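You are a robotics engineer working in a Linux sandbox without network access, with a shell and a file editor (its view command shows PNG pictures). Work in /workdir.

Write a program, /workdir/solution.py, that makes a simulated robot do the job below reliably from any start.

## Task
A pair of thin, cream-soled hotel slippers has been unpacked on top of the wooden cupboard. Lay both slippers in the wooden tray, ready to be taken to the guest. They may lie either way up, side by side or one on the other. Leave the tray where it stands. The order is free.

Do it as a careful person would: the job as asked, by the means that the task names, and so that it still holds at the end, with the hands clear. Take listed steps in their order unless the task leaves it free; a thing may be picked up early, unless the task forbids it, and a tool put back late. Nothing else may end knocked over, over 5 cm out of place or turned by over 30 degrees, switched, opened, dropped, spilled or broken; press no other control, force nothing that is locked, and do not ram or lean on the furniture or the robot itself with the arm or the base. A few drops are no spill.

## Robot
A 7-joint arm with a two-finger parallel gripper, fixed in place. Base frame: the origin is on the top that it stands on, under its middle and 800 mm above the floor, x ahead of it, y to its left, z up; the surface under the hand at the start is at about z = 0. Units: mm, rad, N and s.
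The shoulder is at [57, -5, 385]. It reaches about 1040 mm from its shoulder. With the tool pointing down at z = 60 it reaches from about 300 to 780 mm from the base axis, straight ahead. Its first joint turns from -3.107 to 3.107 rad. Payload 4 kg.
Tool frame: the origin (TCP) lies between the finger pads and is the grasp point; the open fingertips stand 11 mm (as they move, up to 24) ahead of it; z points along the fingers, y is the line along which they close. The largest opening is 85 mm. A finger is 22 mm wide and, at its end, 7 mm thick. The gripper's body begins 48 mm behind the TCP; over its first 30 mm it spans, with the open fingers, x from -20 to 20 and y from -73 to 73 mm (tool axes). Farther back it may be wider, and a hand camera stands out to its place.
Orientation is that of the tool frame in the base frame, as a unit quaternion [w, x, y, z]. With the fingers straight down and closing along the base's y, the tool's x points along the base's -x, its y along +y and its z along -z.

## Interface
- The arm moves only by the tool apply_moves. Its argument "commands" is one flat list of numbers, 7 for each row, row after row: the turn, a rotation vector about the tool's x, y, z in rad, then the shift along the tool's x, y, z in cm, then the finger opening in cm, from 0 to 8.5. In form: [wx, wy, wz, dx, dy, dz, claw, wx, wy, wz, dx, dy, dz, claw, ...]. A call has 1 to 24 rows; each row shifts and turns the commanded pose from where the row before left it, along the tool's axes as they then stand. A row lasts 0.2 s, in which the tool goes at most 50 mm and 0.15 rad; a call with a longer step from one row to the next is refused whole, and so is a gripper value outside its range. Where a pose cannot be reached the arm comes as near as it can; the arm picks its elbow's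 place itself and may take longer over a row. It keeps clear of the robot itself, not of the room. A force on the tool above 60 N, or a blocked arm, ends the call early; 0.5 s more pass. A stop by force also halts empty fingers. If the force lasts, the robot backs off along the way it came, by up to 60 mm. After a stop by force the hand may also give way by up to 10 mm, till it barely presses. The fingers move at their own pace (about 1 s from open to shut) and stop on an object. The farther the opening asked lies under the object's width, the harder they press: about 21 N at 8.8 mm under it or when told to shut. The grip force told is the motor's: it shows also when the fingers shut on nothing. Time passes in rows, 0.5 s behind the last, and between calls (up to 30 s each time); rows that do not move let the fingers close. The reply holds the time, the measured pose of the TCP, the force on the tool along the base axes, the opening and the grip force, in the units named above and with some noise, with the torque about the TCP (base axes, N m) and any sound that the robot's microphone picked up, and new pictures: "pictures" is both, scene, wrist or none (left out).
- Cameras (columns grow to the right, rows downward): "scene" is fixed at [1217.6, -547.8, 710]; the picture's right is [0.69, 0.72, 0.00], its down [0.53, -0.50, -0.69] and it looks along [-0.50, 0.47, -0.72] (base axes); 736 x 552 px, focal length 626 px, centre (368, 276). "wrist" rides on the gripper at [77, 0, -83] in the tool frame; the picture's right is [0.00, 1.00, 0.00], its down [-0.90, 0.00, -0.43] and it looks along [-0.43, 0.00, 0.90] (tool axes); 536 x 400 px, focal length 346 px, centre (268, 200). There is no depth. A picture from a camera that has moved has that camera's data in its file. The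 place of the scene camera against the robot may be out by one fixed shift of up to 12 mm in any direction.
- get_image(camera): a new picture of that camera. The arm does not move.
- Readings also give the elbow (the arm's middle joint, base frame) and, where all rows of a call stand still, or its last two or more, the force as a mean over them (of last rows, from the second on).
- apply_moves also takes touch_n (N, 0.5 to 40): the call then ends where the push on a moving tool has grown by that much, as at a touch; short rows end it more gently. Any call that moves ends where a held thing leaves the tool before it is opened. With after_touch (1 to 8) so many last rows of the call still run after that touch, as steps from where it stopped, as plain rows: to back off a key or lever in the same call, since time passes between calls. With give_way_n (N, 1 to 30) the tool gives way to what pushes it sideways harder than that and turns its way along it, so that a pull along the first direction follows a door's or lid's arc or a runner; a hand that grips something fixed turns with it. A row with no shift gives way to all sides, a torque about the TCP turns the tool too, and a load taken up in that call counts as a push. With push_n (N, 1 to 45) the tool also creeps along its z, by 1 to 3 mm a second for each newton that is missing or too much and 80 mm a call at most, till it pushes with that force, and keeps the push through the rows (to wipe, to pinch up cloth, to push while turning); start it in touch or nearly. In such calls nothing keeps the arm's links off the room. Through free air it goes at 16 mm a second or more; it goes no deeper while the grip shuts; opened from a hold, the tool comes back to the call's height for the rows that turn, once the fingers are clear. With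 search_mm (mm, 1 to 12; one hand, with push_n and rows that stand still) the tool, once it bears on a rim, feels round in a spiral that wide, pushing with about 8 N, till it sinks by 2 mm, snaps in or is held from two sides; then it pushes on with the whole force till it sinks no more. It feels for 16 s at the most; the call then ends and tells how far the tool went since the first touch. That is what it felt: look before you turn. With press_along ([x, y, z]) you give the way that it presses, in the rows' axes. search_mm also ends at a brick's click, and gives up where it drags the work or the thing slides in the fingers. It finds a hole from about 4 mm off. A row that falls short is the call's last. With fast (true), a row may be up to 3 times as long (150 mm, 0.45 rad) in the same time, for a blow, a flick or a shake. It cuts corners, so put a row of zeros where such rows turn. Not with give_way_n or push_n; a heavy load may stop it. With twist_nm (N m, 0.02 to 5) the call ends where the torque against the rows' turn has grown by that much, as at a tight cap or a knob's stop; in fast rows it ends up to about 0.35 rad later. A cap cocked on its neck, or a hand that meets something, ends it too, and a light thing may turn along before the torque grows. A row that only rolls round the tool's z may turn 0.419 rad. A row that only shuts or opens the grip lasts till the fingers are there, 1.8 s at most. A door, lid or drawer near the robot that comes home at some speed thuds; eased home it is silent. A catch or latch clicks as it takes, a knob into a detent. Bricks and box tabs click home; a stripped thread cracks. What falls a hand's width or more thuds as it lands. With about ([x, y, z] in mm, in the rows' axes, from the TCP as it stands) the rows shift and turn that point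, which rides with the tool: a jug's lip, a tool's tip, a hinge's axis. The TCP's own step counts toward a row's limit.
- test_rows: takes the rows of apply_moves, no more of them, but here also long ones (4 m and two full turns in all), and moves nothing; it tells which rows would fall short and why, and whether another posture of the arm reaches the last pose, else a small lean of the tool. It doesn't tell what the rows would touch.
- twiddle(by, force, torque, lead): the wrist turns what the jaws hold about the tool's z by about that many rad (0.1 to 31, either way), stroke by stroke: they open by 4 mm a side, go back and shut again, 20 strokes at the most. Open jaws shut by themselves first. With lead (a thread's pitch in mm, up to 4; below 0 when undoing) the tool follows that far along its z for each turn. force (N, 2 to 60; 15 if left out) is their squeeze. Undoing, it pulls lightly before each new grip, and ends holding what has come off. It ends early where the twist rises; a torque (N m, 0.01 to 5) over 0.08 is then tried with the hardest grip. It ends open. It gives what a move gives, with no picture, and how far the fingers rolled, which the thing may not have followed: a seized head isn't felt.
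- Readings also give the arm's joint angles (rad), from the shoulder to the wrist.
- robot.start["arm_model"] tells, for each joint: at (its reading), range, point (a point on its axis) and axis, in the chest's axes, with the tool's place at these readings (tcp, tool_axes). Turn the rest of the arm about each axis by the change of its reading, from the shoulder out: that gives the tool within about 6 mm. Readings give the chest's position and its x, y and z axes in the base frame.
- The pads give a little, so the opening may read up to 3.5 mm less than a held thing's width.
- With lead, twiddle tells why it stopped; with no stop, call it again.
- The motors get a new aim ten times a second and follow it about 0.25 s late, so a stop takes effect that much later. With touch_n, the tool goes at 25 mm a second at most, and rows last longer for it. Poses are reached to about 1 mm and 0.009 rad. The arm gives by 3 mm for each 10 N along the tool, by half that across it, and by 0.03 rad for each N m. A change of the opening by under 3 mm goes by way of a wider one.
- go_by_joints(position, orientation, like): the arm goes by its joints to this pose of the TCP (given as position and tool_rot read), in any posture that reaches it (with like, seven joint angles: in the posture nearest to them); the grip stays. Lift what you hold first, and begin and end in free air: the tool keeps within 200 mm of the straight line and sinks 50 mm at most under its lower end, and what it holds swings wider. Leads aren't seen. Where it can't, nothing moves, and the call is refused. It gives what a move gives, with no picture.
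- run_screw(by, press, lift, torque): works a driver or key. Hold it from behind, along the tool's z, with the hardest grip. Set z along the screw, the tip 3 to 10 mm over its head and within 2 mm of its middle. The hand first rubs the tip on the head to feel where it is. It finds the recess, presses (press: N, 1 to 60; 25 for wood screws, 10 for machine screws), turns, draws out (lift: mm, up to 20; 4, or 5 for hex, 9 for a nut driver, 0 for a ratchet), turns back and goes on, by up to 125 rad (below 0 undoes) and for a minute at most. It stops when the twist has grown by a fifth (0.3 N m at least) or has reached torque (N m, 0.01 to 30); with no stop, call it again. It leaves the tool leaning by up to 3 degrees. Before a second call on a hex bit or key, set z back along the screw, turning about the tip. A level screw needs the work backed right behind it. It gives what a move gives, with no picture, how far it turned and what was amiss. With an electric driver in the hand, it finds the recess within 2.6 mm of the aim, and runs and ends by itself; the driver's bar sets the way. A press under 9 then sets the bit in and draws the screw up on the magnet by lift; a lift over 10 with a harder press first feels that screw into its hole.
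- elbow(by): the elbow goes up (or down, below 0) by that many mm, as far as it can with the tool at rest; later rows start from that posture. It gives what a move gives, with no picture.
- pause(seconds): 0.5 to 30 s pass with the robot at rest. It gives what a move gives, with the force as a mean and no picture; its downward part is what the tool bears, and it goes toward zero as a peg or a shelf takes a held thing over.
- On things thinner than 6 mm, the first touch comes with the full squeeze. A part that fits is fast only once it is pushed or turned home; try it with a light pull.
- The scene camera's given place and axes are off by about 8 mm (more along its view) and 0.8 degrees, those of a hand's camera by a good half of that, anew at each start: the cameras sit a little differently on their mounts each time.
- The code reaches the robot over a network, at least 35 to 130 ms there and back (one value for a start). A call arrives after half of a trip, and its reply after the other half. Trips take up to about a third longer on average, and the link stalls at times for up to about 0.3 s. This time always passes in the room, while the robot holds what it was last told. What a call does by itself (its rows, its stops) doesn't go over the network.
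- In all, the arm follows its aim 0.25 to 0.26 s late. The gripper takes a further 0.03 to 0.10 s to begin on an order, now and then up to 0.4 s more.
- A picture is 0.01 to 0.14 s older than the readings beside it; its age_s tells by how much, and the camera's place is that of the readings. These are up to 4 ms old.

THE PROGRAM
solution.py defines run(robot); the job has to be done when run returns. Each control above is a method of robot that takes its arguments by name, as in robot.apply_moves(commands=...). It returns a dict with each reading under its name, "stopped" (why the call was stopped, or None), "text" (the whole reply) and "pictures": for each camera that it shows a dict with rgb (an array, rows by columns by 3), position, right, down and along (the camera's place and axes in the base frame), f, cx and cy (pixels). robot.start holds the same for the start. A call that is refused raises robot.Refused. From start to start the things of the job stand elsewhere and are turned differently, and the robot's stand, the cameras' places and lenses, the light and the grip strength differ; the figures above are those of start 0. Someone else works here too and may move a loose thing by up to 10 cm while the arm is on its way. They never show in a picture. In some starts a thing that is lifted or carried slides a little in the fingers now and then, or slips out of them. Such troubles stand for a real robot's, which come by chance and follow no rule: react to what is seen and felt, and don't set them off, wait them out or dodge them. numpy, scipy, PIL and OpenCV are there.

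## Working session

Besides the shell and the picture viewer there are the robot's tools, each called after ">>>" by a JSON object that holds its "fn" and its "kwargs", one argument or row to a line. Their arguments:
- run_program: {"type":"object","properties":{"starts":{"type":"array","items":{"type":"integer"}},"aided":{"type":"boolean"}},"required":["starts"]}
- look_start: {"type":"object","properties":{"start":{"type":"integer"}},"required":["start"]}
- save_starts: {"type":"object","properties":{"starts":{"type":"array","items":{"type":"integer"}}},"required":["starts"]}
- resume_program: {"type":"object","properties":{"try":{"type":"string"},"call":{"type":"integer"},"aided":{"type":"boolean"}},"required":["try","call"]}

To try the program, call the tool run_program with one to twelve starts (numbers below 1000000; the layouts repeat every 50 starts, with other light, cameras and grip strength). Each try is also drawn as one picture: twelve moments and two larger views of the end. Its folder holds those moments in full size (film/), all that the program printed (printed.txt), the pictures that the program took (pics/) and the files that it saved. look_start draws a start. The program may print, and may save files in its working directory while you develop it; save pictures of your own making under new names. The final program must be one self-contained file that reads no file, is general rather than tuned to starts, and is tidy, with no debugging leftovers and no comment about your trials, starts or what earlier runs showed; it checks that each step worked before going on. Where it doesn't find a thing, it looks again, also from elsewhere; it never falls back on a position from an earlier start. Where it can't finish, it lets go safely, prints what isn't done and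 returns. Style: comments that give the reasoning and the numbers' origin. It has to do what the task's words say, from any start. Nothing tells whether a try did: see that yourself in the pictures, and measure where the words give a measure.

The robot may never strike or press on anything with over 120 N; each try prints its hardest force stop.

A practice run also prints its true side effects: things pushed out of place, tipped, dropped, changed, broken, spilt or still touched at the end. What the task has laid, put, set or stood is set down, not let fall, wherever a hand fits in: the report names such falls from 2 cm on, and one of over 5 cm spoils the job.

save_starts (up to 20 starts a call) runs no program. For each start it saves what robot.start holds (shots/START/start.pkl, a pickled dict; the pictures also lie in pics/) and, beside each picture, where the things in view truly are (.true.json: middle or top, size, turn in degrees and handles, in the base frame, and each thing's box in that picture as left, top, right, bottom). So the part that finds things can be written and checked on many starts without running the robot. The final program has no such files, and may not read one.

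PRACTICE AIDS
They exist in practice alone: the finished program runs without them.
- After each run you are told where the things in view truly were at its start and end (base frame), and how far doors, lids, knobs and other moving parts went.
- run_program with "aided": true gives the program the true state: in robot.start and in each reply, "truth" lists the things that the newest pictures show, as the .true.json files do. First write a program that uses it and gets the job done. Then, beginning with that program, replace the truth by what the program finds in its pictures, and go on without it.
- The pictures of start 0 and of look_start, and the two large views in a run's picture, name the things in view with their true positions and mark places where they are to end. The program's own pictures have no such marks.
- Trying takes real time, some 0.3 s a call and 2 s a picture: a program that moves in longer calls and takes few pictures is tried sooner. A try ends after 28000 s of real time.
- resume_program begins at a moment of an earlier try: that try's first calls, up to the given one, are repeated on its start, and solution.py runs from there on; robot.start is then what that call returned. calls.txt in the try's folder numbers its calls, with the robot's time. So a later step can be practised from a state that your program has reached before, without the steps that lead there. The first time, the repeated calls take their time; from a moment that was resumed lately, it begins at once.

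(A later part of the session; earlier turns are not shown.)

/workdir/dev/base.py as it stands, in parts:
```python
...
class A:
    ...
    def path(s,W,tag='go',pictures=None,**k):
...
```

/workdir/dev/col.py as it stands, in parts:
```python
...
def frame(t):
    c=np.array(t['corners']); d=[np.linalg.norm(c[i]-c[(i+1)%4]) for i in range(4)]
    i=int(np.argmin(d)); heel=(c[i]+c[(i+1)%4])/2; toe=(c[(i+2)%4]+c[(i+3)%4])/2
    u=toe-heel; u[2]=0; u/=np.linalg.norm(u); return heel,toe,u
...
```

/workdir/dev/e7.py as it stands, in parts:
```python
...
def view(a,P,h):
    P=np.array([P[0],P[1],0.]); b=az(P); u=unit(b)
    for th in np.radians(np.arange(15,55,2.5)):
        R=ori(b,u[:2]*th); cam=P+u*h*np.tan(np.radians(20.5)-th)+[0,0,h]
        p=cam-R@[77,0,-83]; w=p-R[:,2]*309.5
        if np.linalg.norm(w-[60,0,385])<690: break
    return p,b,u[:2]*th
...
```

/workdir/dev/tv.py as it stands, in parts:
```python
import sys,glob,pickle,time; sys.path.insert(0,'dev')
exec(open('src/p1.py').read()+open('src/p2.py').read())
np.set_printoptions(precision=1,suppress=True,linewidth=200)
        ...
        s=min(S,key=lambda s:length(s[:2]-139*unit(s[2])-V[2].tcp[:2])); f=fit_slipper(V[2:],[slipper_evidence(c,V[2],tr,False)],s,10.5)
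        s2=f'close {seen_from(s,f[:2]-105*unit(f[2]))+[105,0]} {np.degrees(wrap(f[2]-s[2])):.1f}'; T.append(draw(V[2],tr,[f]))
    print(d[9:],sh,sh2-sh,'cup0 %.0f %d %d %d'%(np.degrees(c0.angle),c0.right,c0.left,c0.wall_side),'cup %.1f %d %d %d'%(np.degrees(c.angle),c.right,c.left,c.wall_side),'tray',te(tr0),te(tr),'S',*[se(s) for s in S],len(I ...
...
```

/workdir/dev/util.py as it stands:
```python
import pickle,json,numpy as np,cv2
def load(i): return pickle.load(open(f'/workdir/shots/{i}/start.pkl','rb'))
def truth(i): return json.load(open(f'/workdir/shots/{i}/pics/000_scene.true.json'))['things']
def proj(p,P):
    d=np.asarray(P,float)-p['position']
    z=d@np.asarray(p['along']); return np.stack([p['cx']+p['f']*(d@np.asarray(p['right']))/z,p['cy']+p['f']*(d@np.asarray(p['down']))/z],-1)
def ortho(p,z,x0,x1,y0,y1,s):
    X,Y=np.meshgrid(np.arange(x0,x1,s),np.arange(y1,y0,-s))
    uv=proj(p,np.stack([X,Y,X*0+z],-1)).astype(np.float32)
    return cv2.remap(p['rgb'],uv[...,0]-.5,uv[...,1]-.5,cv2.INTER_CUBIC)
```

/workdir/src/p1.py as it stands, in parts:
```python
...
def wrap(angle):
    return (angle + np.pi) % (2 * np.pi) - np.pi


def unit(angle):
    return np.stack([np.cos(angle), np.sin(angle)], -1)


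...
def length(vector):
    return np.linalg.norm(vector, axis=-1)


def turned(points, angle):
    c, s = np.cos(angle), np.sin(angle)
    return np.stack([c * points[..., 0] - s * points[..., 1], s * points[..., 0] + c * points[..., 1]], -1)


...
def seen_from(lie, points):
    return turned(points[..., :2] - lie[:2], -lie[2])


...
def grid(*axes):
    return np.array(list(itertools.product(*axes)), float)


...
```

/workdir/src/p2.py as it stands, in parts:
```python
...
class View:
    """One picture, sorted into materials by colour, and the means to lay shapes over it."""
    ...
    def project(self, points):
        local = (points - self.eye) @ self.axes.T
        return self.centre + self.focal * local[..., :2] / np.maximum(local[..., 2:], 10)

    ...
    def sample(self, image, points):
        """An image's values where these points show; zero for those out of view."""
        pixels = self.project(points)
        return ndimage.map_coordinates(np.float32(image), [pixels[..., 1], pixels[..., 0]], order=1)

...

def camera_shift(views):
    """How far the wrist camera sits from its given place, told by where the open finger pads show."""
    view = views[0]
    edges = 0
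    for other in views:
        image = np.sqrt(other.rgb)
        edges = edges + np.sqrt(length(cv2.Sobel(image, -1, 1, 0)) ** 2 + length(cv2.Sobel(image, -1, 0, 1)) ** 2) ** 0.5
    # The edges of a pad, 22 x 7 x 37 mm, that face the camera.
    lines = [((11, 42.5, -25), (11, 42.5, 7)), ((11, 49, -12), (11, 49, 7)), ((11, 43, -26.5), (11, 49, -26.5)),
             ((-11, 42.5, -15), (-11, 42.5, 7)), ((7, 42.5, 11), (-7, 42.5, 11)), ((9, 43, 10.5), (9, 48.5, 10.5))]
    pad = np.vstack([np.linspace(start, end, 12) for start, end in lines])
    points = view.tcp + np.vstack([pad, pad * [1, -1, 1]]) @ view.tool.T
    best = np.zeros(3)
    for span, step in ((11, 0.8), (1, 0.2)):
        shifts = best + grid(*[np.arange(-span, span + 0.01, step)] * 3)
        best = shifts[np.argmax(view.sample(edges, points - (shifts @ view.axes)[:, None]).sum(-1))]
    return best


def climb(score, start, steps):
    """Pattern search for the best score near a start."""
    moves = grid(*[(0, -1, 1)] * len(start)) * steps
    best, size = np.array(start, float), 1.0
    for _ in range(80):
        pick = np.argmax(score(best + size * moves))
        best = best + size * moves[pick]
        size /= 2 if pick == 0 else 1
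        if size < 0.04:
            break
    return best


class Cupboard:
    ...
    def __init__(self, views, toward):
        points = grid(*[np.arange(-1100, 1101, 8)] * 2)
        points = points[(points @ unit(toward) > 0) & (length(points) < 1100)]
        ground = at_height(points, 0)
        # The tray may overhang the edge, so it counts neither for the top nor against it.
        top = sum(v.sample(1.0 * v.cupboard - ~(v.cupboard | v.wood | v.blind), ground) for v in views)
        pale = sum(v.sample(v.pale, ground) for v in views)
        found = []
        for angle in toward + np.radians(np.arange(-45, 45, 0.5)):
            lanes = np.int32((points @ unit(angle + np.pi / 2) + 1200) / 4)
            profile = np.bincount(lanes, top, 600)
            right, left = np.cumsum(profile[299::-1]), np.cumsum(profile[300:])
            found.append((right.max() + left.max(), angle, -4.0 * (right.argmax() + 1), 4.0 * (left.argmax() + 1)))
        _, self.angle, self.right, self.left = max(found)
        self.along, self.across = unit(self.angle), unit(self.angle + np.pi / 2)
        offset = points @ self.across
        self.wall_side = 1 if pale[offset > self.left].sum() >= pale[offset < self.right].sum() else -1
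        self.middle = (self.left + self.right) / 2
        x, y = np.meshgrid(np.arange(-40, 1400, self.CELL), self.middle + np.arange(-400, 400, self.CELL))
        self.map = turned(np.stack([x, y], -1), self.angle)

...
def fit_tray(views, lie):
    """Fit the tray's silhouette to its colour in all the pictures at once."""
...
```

View /workdir/m0.png

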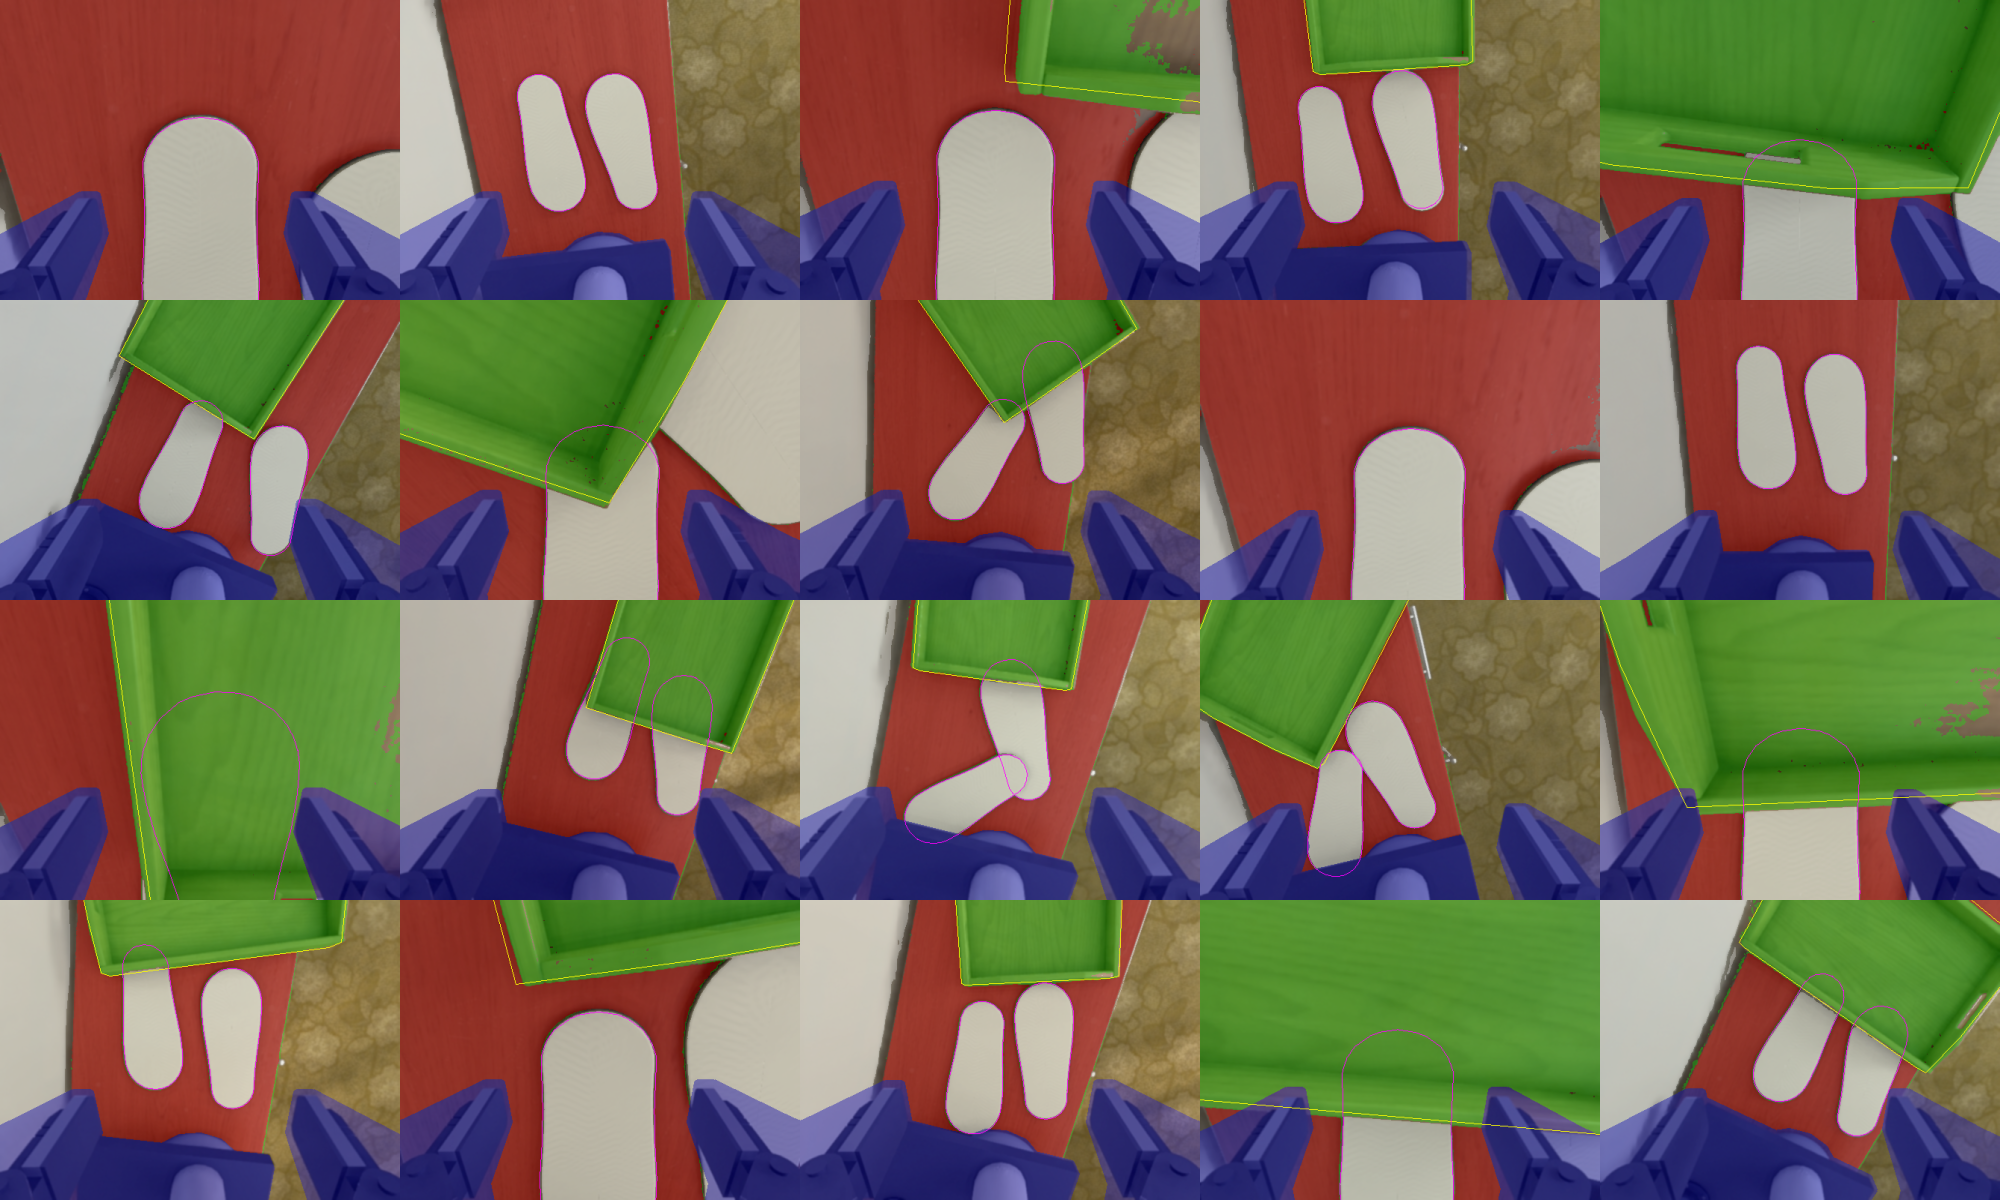

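```bash
cd /workdir; cat > dev/tc.py <<'EOF'
import sys; sys.path.insert(0,'dev')
from tv import *
from util import load
S=[];acc=0
for i in range(50):
    o=load(i); v=View(o,'wrist'); sh=camera_shift([v]); 
    S.append(np.r_[sh,(v.eye-v.tcp)@v.tool,v.focal,o['finger_gap']])
S=np.array(S); print(S.mean(0),S.std(0)); print(S[:14])
T=[]
for i in (0,40,34):
    L=pickle.load(open(f'runs/013_start{i}/d.pkl','rb')); sh=camera_shift([View(o,'wrist') for o in L[:3]]); v=View(L[1],'wrist',sh)
    k=4; im=cv2.resize(np.uint8(255*(L[1]['pictures']['wrist']['rgb']/255)**.5),None,fx=k,fy=k,interpolation=cv2.INTER_CUBIC)
    box=grid((-11,11),(42.5,49.5,-42.5,-49.5),(11,-26.5))
    for u,w in (v.project(v.tcp+box@v.tool.T)+.5)*k: cv2.circle(im,(int(u),int(w)),3,(255,0,0),-1)
    T.append(np.hstack([im[230*k:400*k,20*k:180*k]]))
    T.append(np.hstack([im[230*k:400*k,360*k:520*k]]))
cv2.imwrite('m0.png',np.vstack([np.hstack(T[::2]),np.hstack(T[1::2])])[:,:,::-1])
EOF
python3 dev/tc.py
```

```text
[  0.4  -0.2   2.   76.9   0.1 -84.5 345.8  85.2] [2.8 3.1 5.2 0.3 0.3 0.2 0.  0.1]
[[  2.   -0.4   3.6  76.5   0.3 -84.7 345.8  84.9]
 [ -0.2  -0.8  -3.6  76.5  -0.2 -84.1 345.8  85.2]
 [  3.   -3.4   6.2  76.4   0.1 -84.5 345.8  84.9]
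 [ -1.6  -6.    7.   76.4   0.2 -84.8 345.8  85.2]
 [ -1.    5.    8.   76.5   0.  -84.7 345.8  85.3]
 [ -0.4   4.2   4.6  77.4  -0.1 -84.7 345.8  85. ]
 [  2.    1.4   7.6  76.8  -0.3 -84.4 345.8  85.2]
 [  0.4   3.8   2.6  77.1   0.3 -84.9 345.8  85.1]
 [  1.4  -0.2  -1.4  77.3  -0.1 -84.5 345.8  85.2]
 [ -1.4   2.6   0.   76.5   0.3 -84.8 345.8  84.9]
 [  2.    4.2   6.4  77.6   0.  -84.4 345.8  85.3]
 [ -1.   -2.    8.8  77.1   0.3 -84.5 345.8  85.3]
 [  5.    0.2   6.6  76.8  -0.1 -84.2 345.8  85.2]
 [  1.6  -5.8   3.   76.5   0.4 -84.4 345.8  85.3]]
```

View /workdir/m0.png

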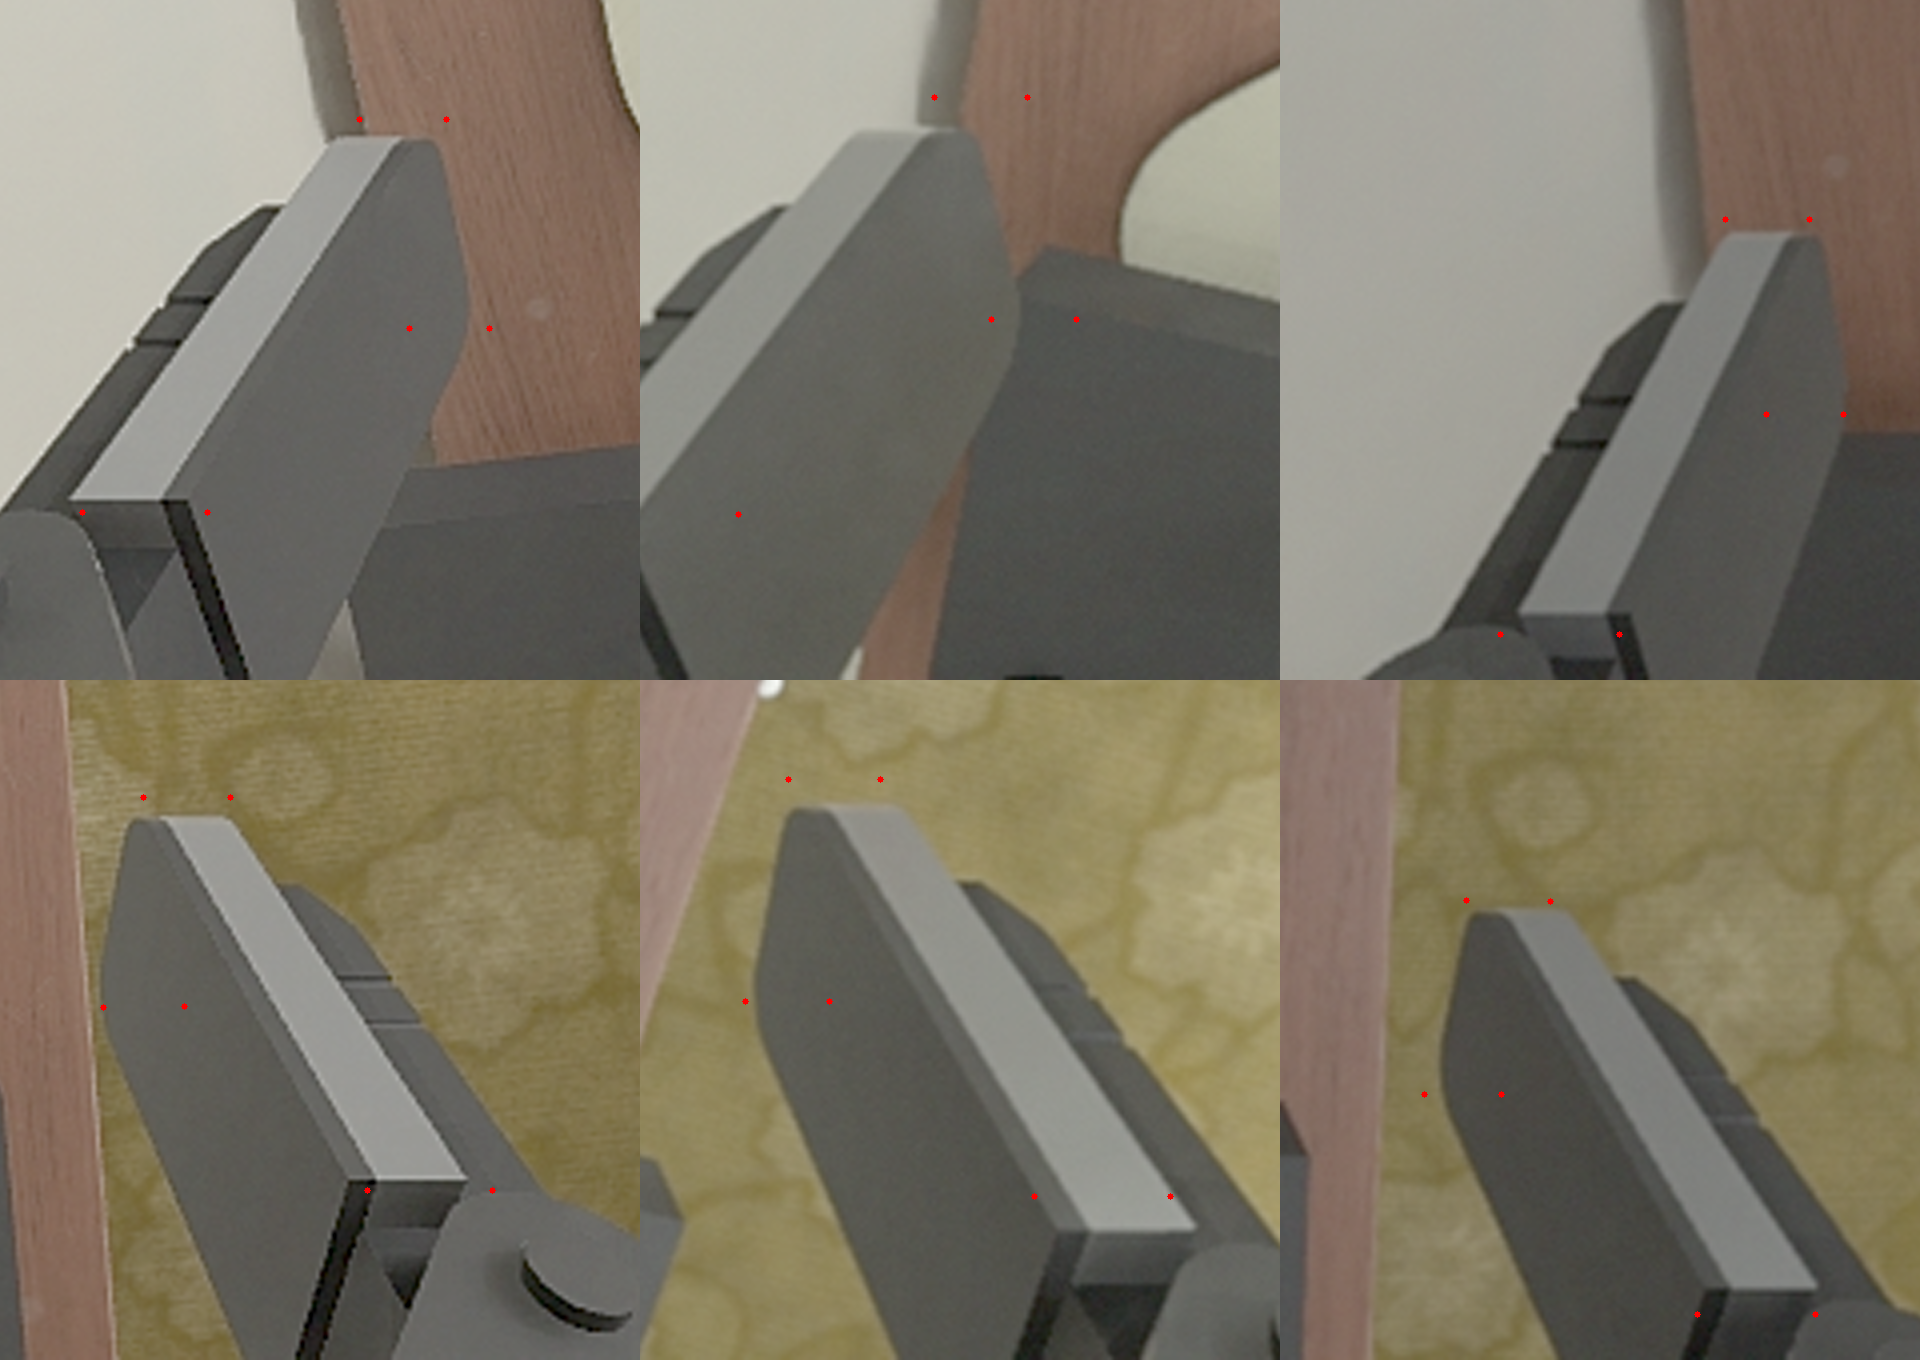

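```bash
cd /workdir; cat > dev/tc2.py <<'EOF'
import sys; sys.path.insert(0,'dev')
from tv import *
from util import load
from scipy.optimize import minimize
np.set_printoptions(precision=2)
def model(m):
    xf,yl,yo,zb,xt,zt,xl=m
    return np.array([((xf,yl,zb+1),(xf,yl,5)),((xf,yo,zb+1),(xf,yo,5)),((xf,yl+.5,zb),(xf,yo-.5,zb)),((xt,yl,zt),(xt,yo-.5,zt)),((6,42.5,11),(-6,42.5,11)),((xl,42.5,-10),(xl,42.5,5))])
def prep(v):
    im=np.sqrt(v.rgb); return im
def score(v,im,lines,shifts):
    P=np.linspace(lines[:,0],lines[:,1],10,axis=1); P=np.vstack([P,P*[1,-1,1]]); P=v.tcp+P@v.tool.T
    d=v.project(P[:,-1])-v.project(P[:,0]); n=turned(d/length(d)[:,None],np.pi/2)[:,None]
    uv=v.project(P-(shifts@v.axes)[:,None,None])
    f=lambda uv:cv2.remap(im,np.float32(uv.reshape(len(shifts),-1,2)),None,cv2.INTER_LINEAR,borderMode=cv2.BORDER_REPLICATE)
    return np.sqrt(length(f(uv+n)-f(uv-n))).mean(-1)
V=[View(load(i),'wrist') for i in range(50)]; I=[prep(v) for v in V]
m=np.array([11,43.9,50,-26,9,10,-11.])
for it in range(4):
    S=[];Q=[]
    for v,im in zip(V,I):
        b=np.zeros(3)
        for span,step in((12,.8),(1,.2),(.2,.05)):
            s=b+grid(*[np.arange(-span,span+.01,step)]*3); q=score(v,im,model(m),s); b=s[q.argmax()]
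        S.append(b);Q.append(q.max())
    S=np.array(S); print(m,S.mean(0),S.std(0),np.mean(Q),np.min(Q))
    # joint step: model and a common change of all shifts
    def f(x): return -np.mean([score(v,im,model(x[:7]),(s+x[7:])[None])[0] for v,im,s in zip(V,I,S)])
    x0=np.r_[m,0,0,0]; r=minimize(f,x0,method='Nelder-Mead',options=dict(maxfev=500,initial_simplex=np.vstack([x0,x0+np.eye(10)*.7]))); m=r.x[:7]
print(S[[0,6,7,8,10,14,16,34,36,40,47]])
T=[]
for i in (0,40,34):
    v=View(load(i),'wrist',S[i])
    k=3; im=cv2.resize(np.uint8(255*(load(i)['pictures']['wrist']['rgb']/255)**.5),None,fx=k,fy=k,interpolation=cv2.INTER_CUBIC)
    box=model(m).reshape(-1,3); box=np.vstack([box,box*[1,-1,1]])
    for u,w in (v.project(v.tcp+box@v.tool.T)+.5)*k: cv2.circle(im,(int(u),int(w)),2,(255,0,0),-1)
    T.append(np.hstack([im[230*k:400*k,20*k:180*k]]))
    T.append(np.hstack([im[230*k:400*k,360*k:520*k]]))
cv2.imwrite('m0.png',np.vstack([np.hstack(T[::2]),np.hstack(T[1::2])])[:,:,::-1])
EOF
python3 dev/tc2.py
```

```text
[ 11.   43.9  50.  -26.    9.   10.  -11. ] [ 0.46 -0.39  1.92] [2.68 3.11 5.44] 1.4089056 1.2051762
[ 10.7   44.24  49.46 -25.87   8.93  10.62 -10.69] [ 0.45 -0.43  2.01] [2.68 3.09 5.37] 1.6314397 1.1868495
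[ 10.69  44.26  49.51 -25.82   8.88  10.75 -10.57] [ 0.45 -0.48  1.98] [2.68 3.09 5.38] 1.6321396 1.1768813
[ 10.88  44.42  49.68 -25.7    7.94  12.51 -10.13] [ 0.48 -0.82  1.85] [2.72 3.12 5.52] 1.6415777 1.2745091
[[  2.1   -1.1    3.25]
 [  2.05   0.8    7.2 ]
 [  0.35   3.3    2.3 ]
 [  1.35  -0.8   -1.75]
 [  1.95   3.45   6.  ]
 [  0.9   -3.7    6.  ]
 [  2.05  -1.7    0.05]
 [ -4.45 -10.15  -1.4 ]
 [  0.35   1.1    8.15]
 [  4.65   1.9   13.2 ]
 [ -1.1   -4.5   10.3 ]]
```

View /workdir/m0.png

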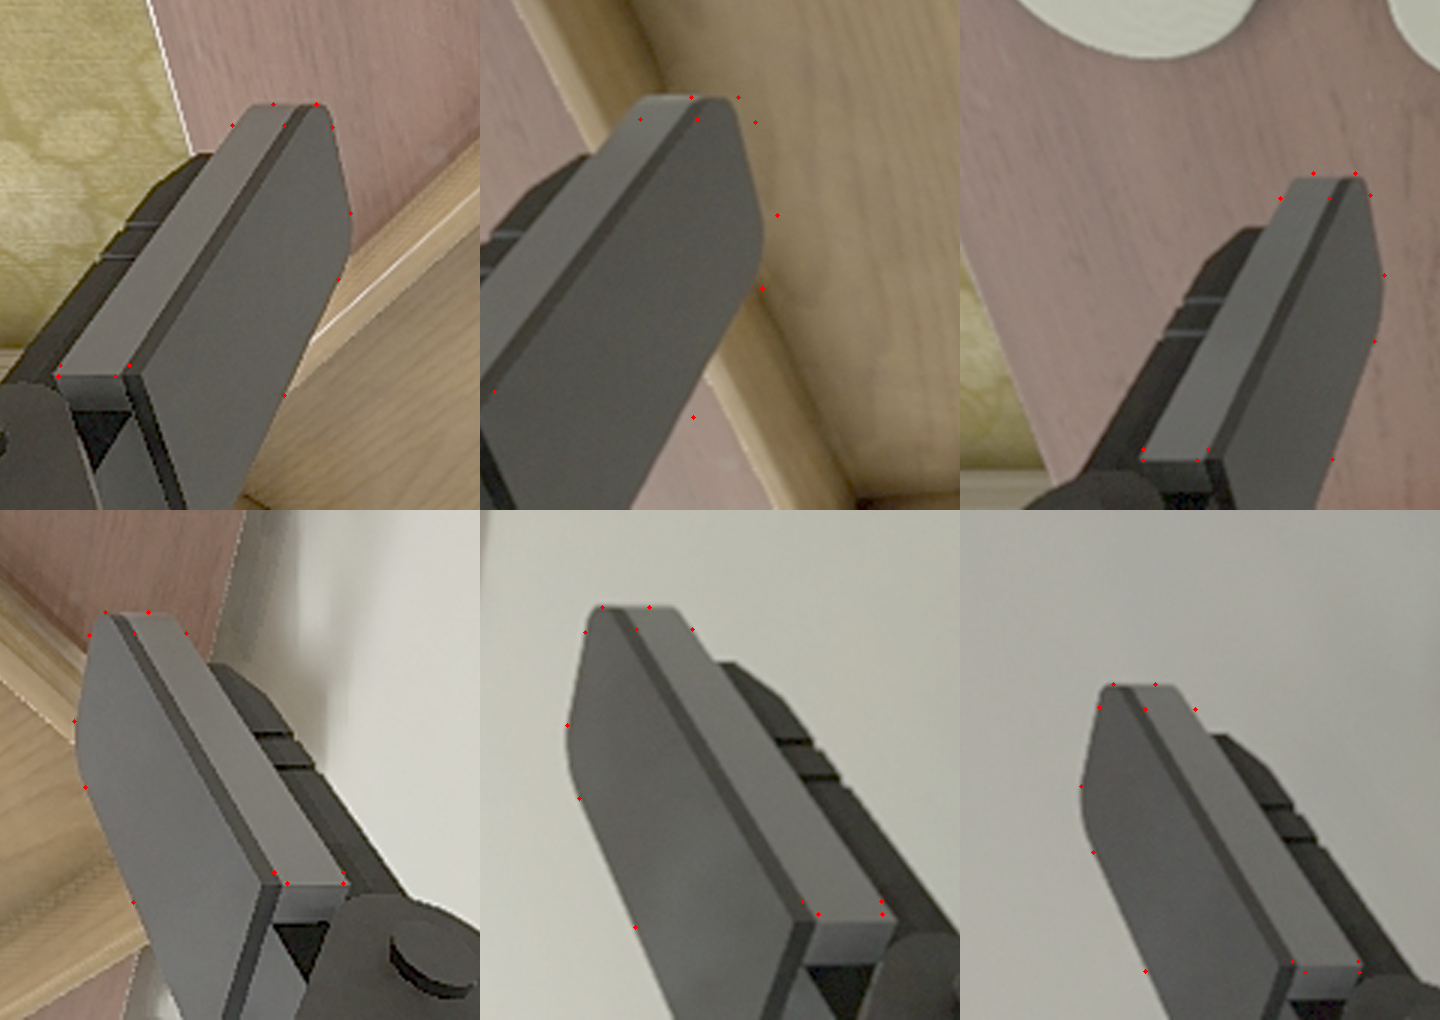

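```bash
cd /workdir; python3 - <<'EOF'
s=open('src/p2.py').read()
i=s.index('def camera_shift'); j=s.index('def climb')
s=s[:i]+'''def camera_shift(views):
    """How far the wrist camera sits from its given place, told by where the open finger pads show."""
    # The edges of a pad that face the camera, as pairs of ends in the tool frame.
    edges = np.array([[(10.7, 44.2, -25), (10.7, 44.2, 5)], [(10.7, 49.5, -25), (10.7, 49.5, 5)],
                      [(10.7, 44.7, -25.8), (10.7, 49, -25.8)], [(8.9, 44.2, 10.7), (8.9, 49, 10.7)],
                      [(6, 42.5, 11), (-6, 42.5, 11)], [(-10.6, 42.5, -10), (-10.6, 42.5, 5)]])
    pad = np.linspace(edges[:, 0], edges[:, 1], 8, axis=1)
    pads = np.vstack([pad, pad * [1, -1, 1]])

    def contrast(view, shifts):
        points = view.tcp + pads @ view.tool.T
        along = view.project(points[:, -1]) - view.project(points[:, 0])
        across = turned(along / length(along)[:, None], np.pi / 2)[:, None]
        pixels = view.project(points - (shifts @ view.axes)[:, None, None])
        sides = [cv2.remap(np.sqrt(view.rgb), np.float32(pixels + side * across).reshape(len(shifts), -1, 2), None,
                           cv2.INTER_LINEAR, borderMode=cv2.BORDER_REPLICATE) for side in (1, -1)]
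        return np.sqrt(length(sides[0] - sides[1])).sum(-1)

    # The mount is out by some 3 mm across the view and 5 along it; the search spans four times that.
    best = np.zeros(3)
    for step in (np.array([0.9, 0.9, 1.6]), np.array([0.15, 0.15, 0.25])):
        shifts = best + grid(*[np.arange(-13, 14)] * 3) * step
        best = shifts[np.argmax(sum(contrast(view, shifts) for view in views))]
    return best


'''+s[j:]
s=s.replace('''        # The tray may overhang the edge, so it counts neither for the top nor against it.
        top = sum(v.sample(1.0 * v.cupboard - ~(v.cupboard | v.wood | v.blind), ground) for v in views)''','''        # Things cover much of the top, so other colours count only a little against it.
        top = sum(v.sample(1.0 * v.cupboard - 0.1 * ~(v.cupboard | v.blind), ground) for v in views)''')
open('src/p2.py','w').write(s)
s=open('dev/tv.py').read()
s=s.replace("s2=f'close {seen_from(s,f[:2]-105*unit(f[2]))+[105,0]} {np.degrees(wrap(f[2]-s[2])):.1f}'","s=min(TS,key=lambda t:length(t[:2]-s[:2])); s2=f'close {seen_from(s,f[:2]-105*unit(f[2]))+[105,0]} {np.degrees(wrap(f[2]-s[2])):.1f} tray {te(fit_tray(V,tr))}'")
open('dev/tv.py','w').write(s)
EOF
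python3 dev/tv.py
```

```text
start0 [ 2.2 -0.6  3.1] [0.6 0.8 0.9] cup0 -1 -348 264 1 cup 0.5 -196 228 1 tray [-15.2   6.4  -0.1] [-1.   1.  -0.6] S [ 3.5  0.3 -0.4] [-0.5  0.6 -0.1] 0 close [-0.3  0. ] 0.1 tray [-1.   1.  -0.6] 10.7s
start10 [1.9 3.6 5.9] [ 0.  -0.4  0. ] cup0 -1 -328 320 1 cup 0.2 -136 284 1 tray [-6.2 12.6 -0.1] [ 0.8  4.9 -0.2] S [-1.5  5.2  0. ] [-2.9 -5.4 -0.5] 0 close [ 0.4 -0.6] -1.0 tray [-0.5  3.4  1.1] 10.1s
start14 [ 1.1 -3.2  5.9] [0.6 0.2 0.2] cup0 1 -308 284 1 cup 0.2 -136 276 1 tray [ 4.3 13.9 -0.2] [-0.3  1.6 -0.4] S [ 0.4 -0.6  0.1] [ 1.9  0.7 -0.3] 0 close [13.7 -0.5] -0.0 tray [-2.3  1.1  0.4] 8.9s
start16 [ 1.8 -1.7  0.5] [-0.4 -0.8  1.1] cup0 0 -380 280 1 cup -1.1 -132 288 1 tray [-8.   3.4 -0.3] [-2.7 -1.9 -0.8] S [ 2.8  2.6 -0.3] [-5.  -1.  -0.4] 0 close [4.9 1.5] -0.6 tray [-4.  -1.4 -1.1] 9.3s
start34 [-4.5 -9.8 -1.1] [-0.5  1.3  0.2] cup0 -1 -272 240 1 cup 0.2 -192 228 1 tray [-12.2  -8.3  -0.4] [-2.   1.7  0.1] S [3.8 1.4 0.1] [-0.  -0.6  0.2] 0 close [-0.6  0.7] 0.1 tray [-2.   1.7  0.1] 8.4s
start36 [1.1 1.1 8. ] [ 0.1 -0.3  0.5] cup0 -1 -360 232 1 cup 0.8 -192 228 1 tray [10.5  2.9 -0.9] [ 1.2 -1.4  0.4] S [-1.2  4.1 -2.6] [ 2.  -1.9 -0.6] 0 close [208.3  17.8] -177.5 tray [ 7.2  0.1 -0.2] 12.0s
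start40 [ 5.1  2.2 15.5] [-0.3  0.  -0.2] cup0 0 -136 284 1 cup 0.3 -140 276 1 tray [14.9  6.   0. ] [3.2 4.3 0.9] S [-0.9 -2.1 -0.1] [ 5.1  0.5 -0.4] 0  8.1s
start47 [-0.6 -2.9 10.5] [-0.3  0.8 -1. ] cup0 -0 -140 280 1 cup 0.4 -140 280 1 tray [-9.   1.  -0.2] [-1.9  4.9  0.7] S [3.2 1.  0.7] [1.1 0.  0.2] 0  7.9s
start6 [1.7 1.4 7.2] [-0.5  0.3  0.3] cup0 0 -320 316 1 cup 0.2 -136 276 1 tray [ 2.6 26.4 -0.4] [ 1.6  1.6 -0.2] S [ 4.1 -0.6 -0. ] [-1.3  1.5 -0.2] 0 close [11.5  0.2] 0.3 tray [-1.4  1.6  0.7] 8.8s
start7 [0.4 3.5 2.7] [ 0.2 -0.3 -0.2] cup0 0 -428 256 1 cup 0.4 -140 276 1 tray [-12.8 -17.8   0.6] [-0.1  3.  -0.3] S [ 1.7 -1.  -0. ] [ 0.7  2.  -0.3] 0 close [ 0.8 -0.2] -0.3 tray [-0.1  3.   0.8] 9.1s
start8 [ 1.4 -0.6 -1.6] [ 0.  -0.3  0. ] cup0 0 -232 316 1 cup 0.6 -136 284 1 tray [16.  26.4 -0.7] [-3.9  7.8  0.2] S [ 7.9 -3.9 -0. ] [-2.4  5.1 -0.1] 0 close [ 8.5 -0.9] -0.2 tray [-7.1  7.6  0. ] 9.9s
```

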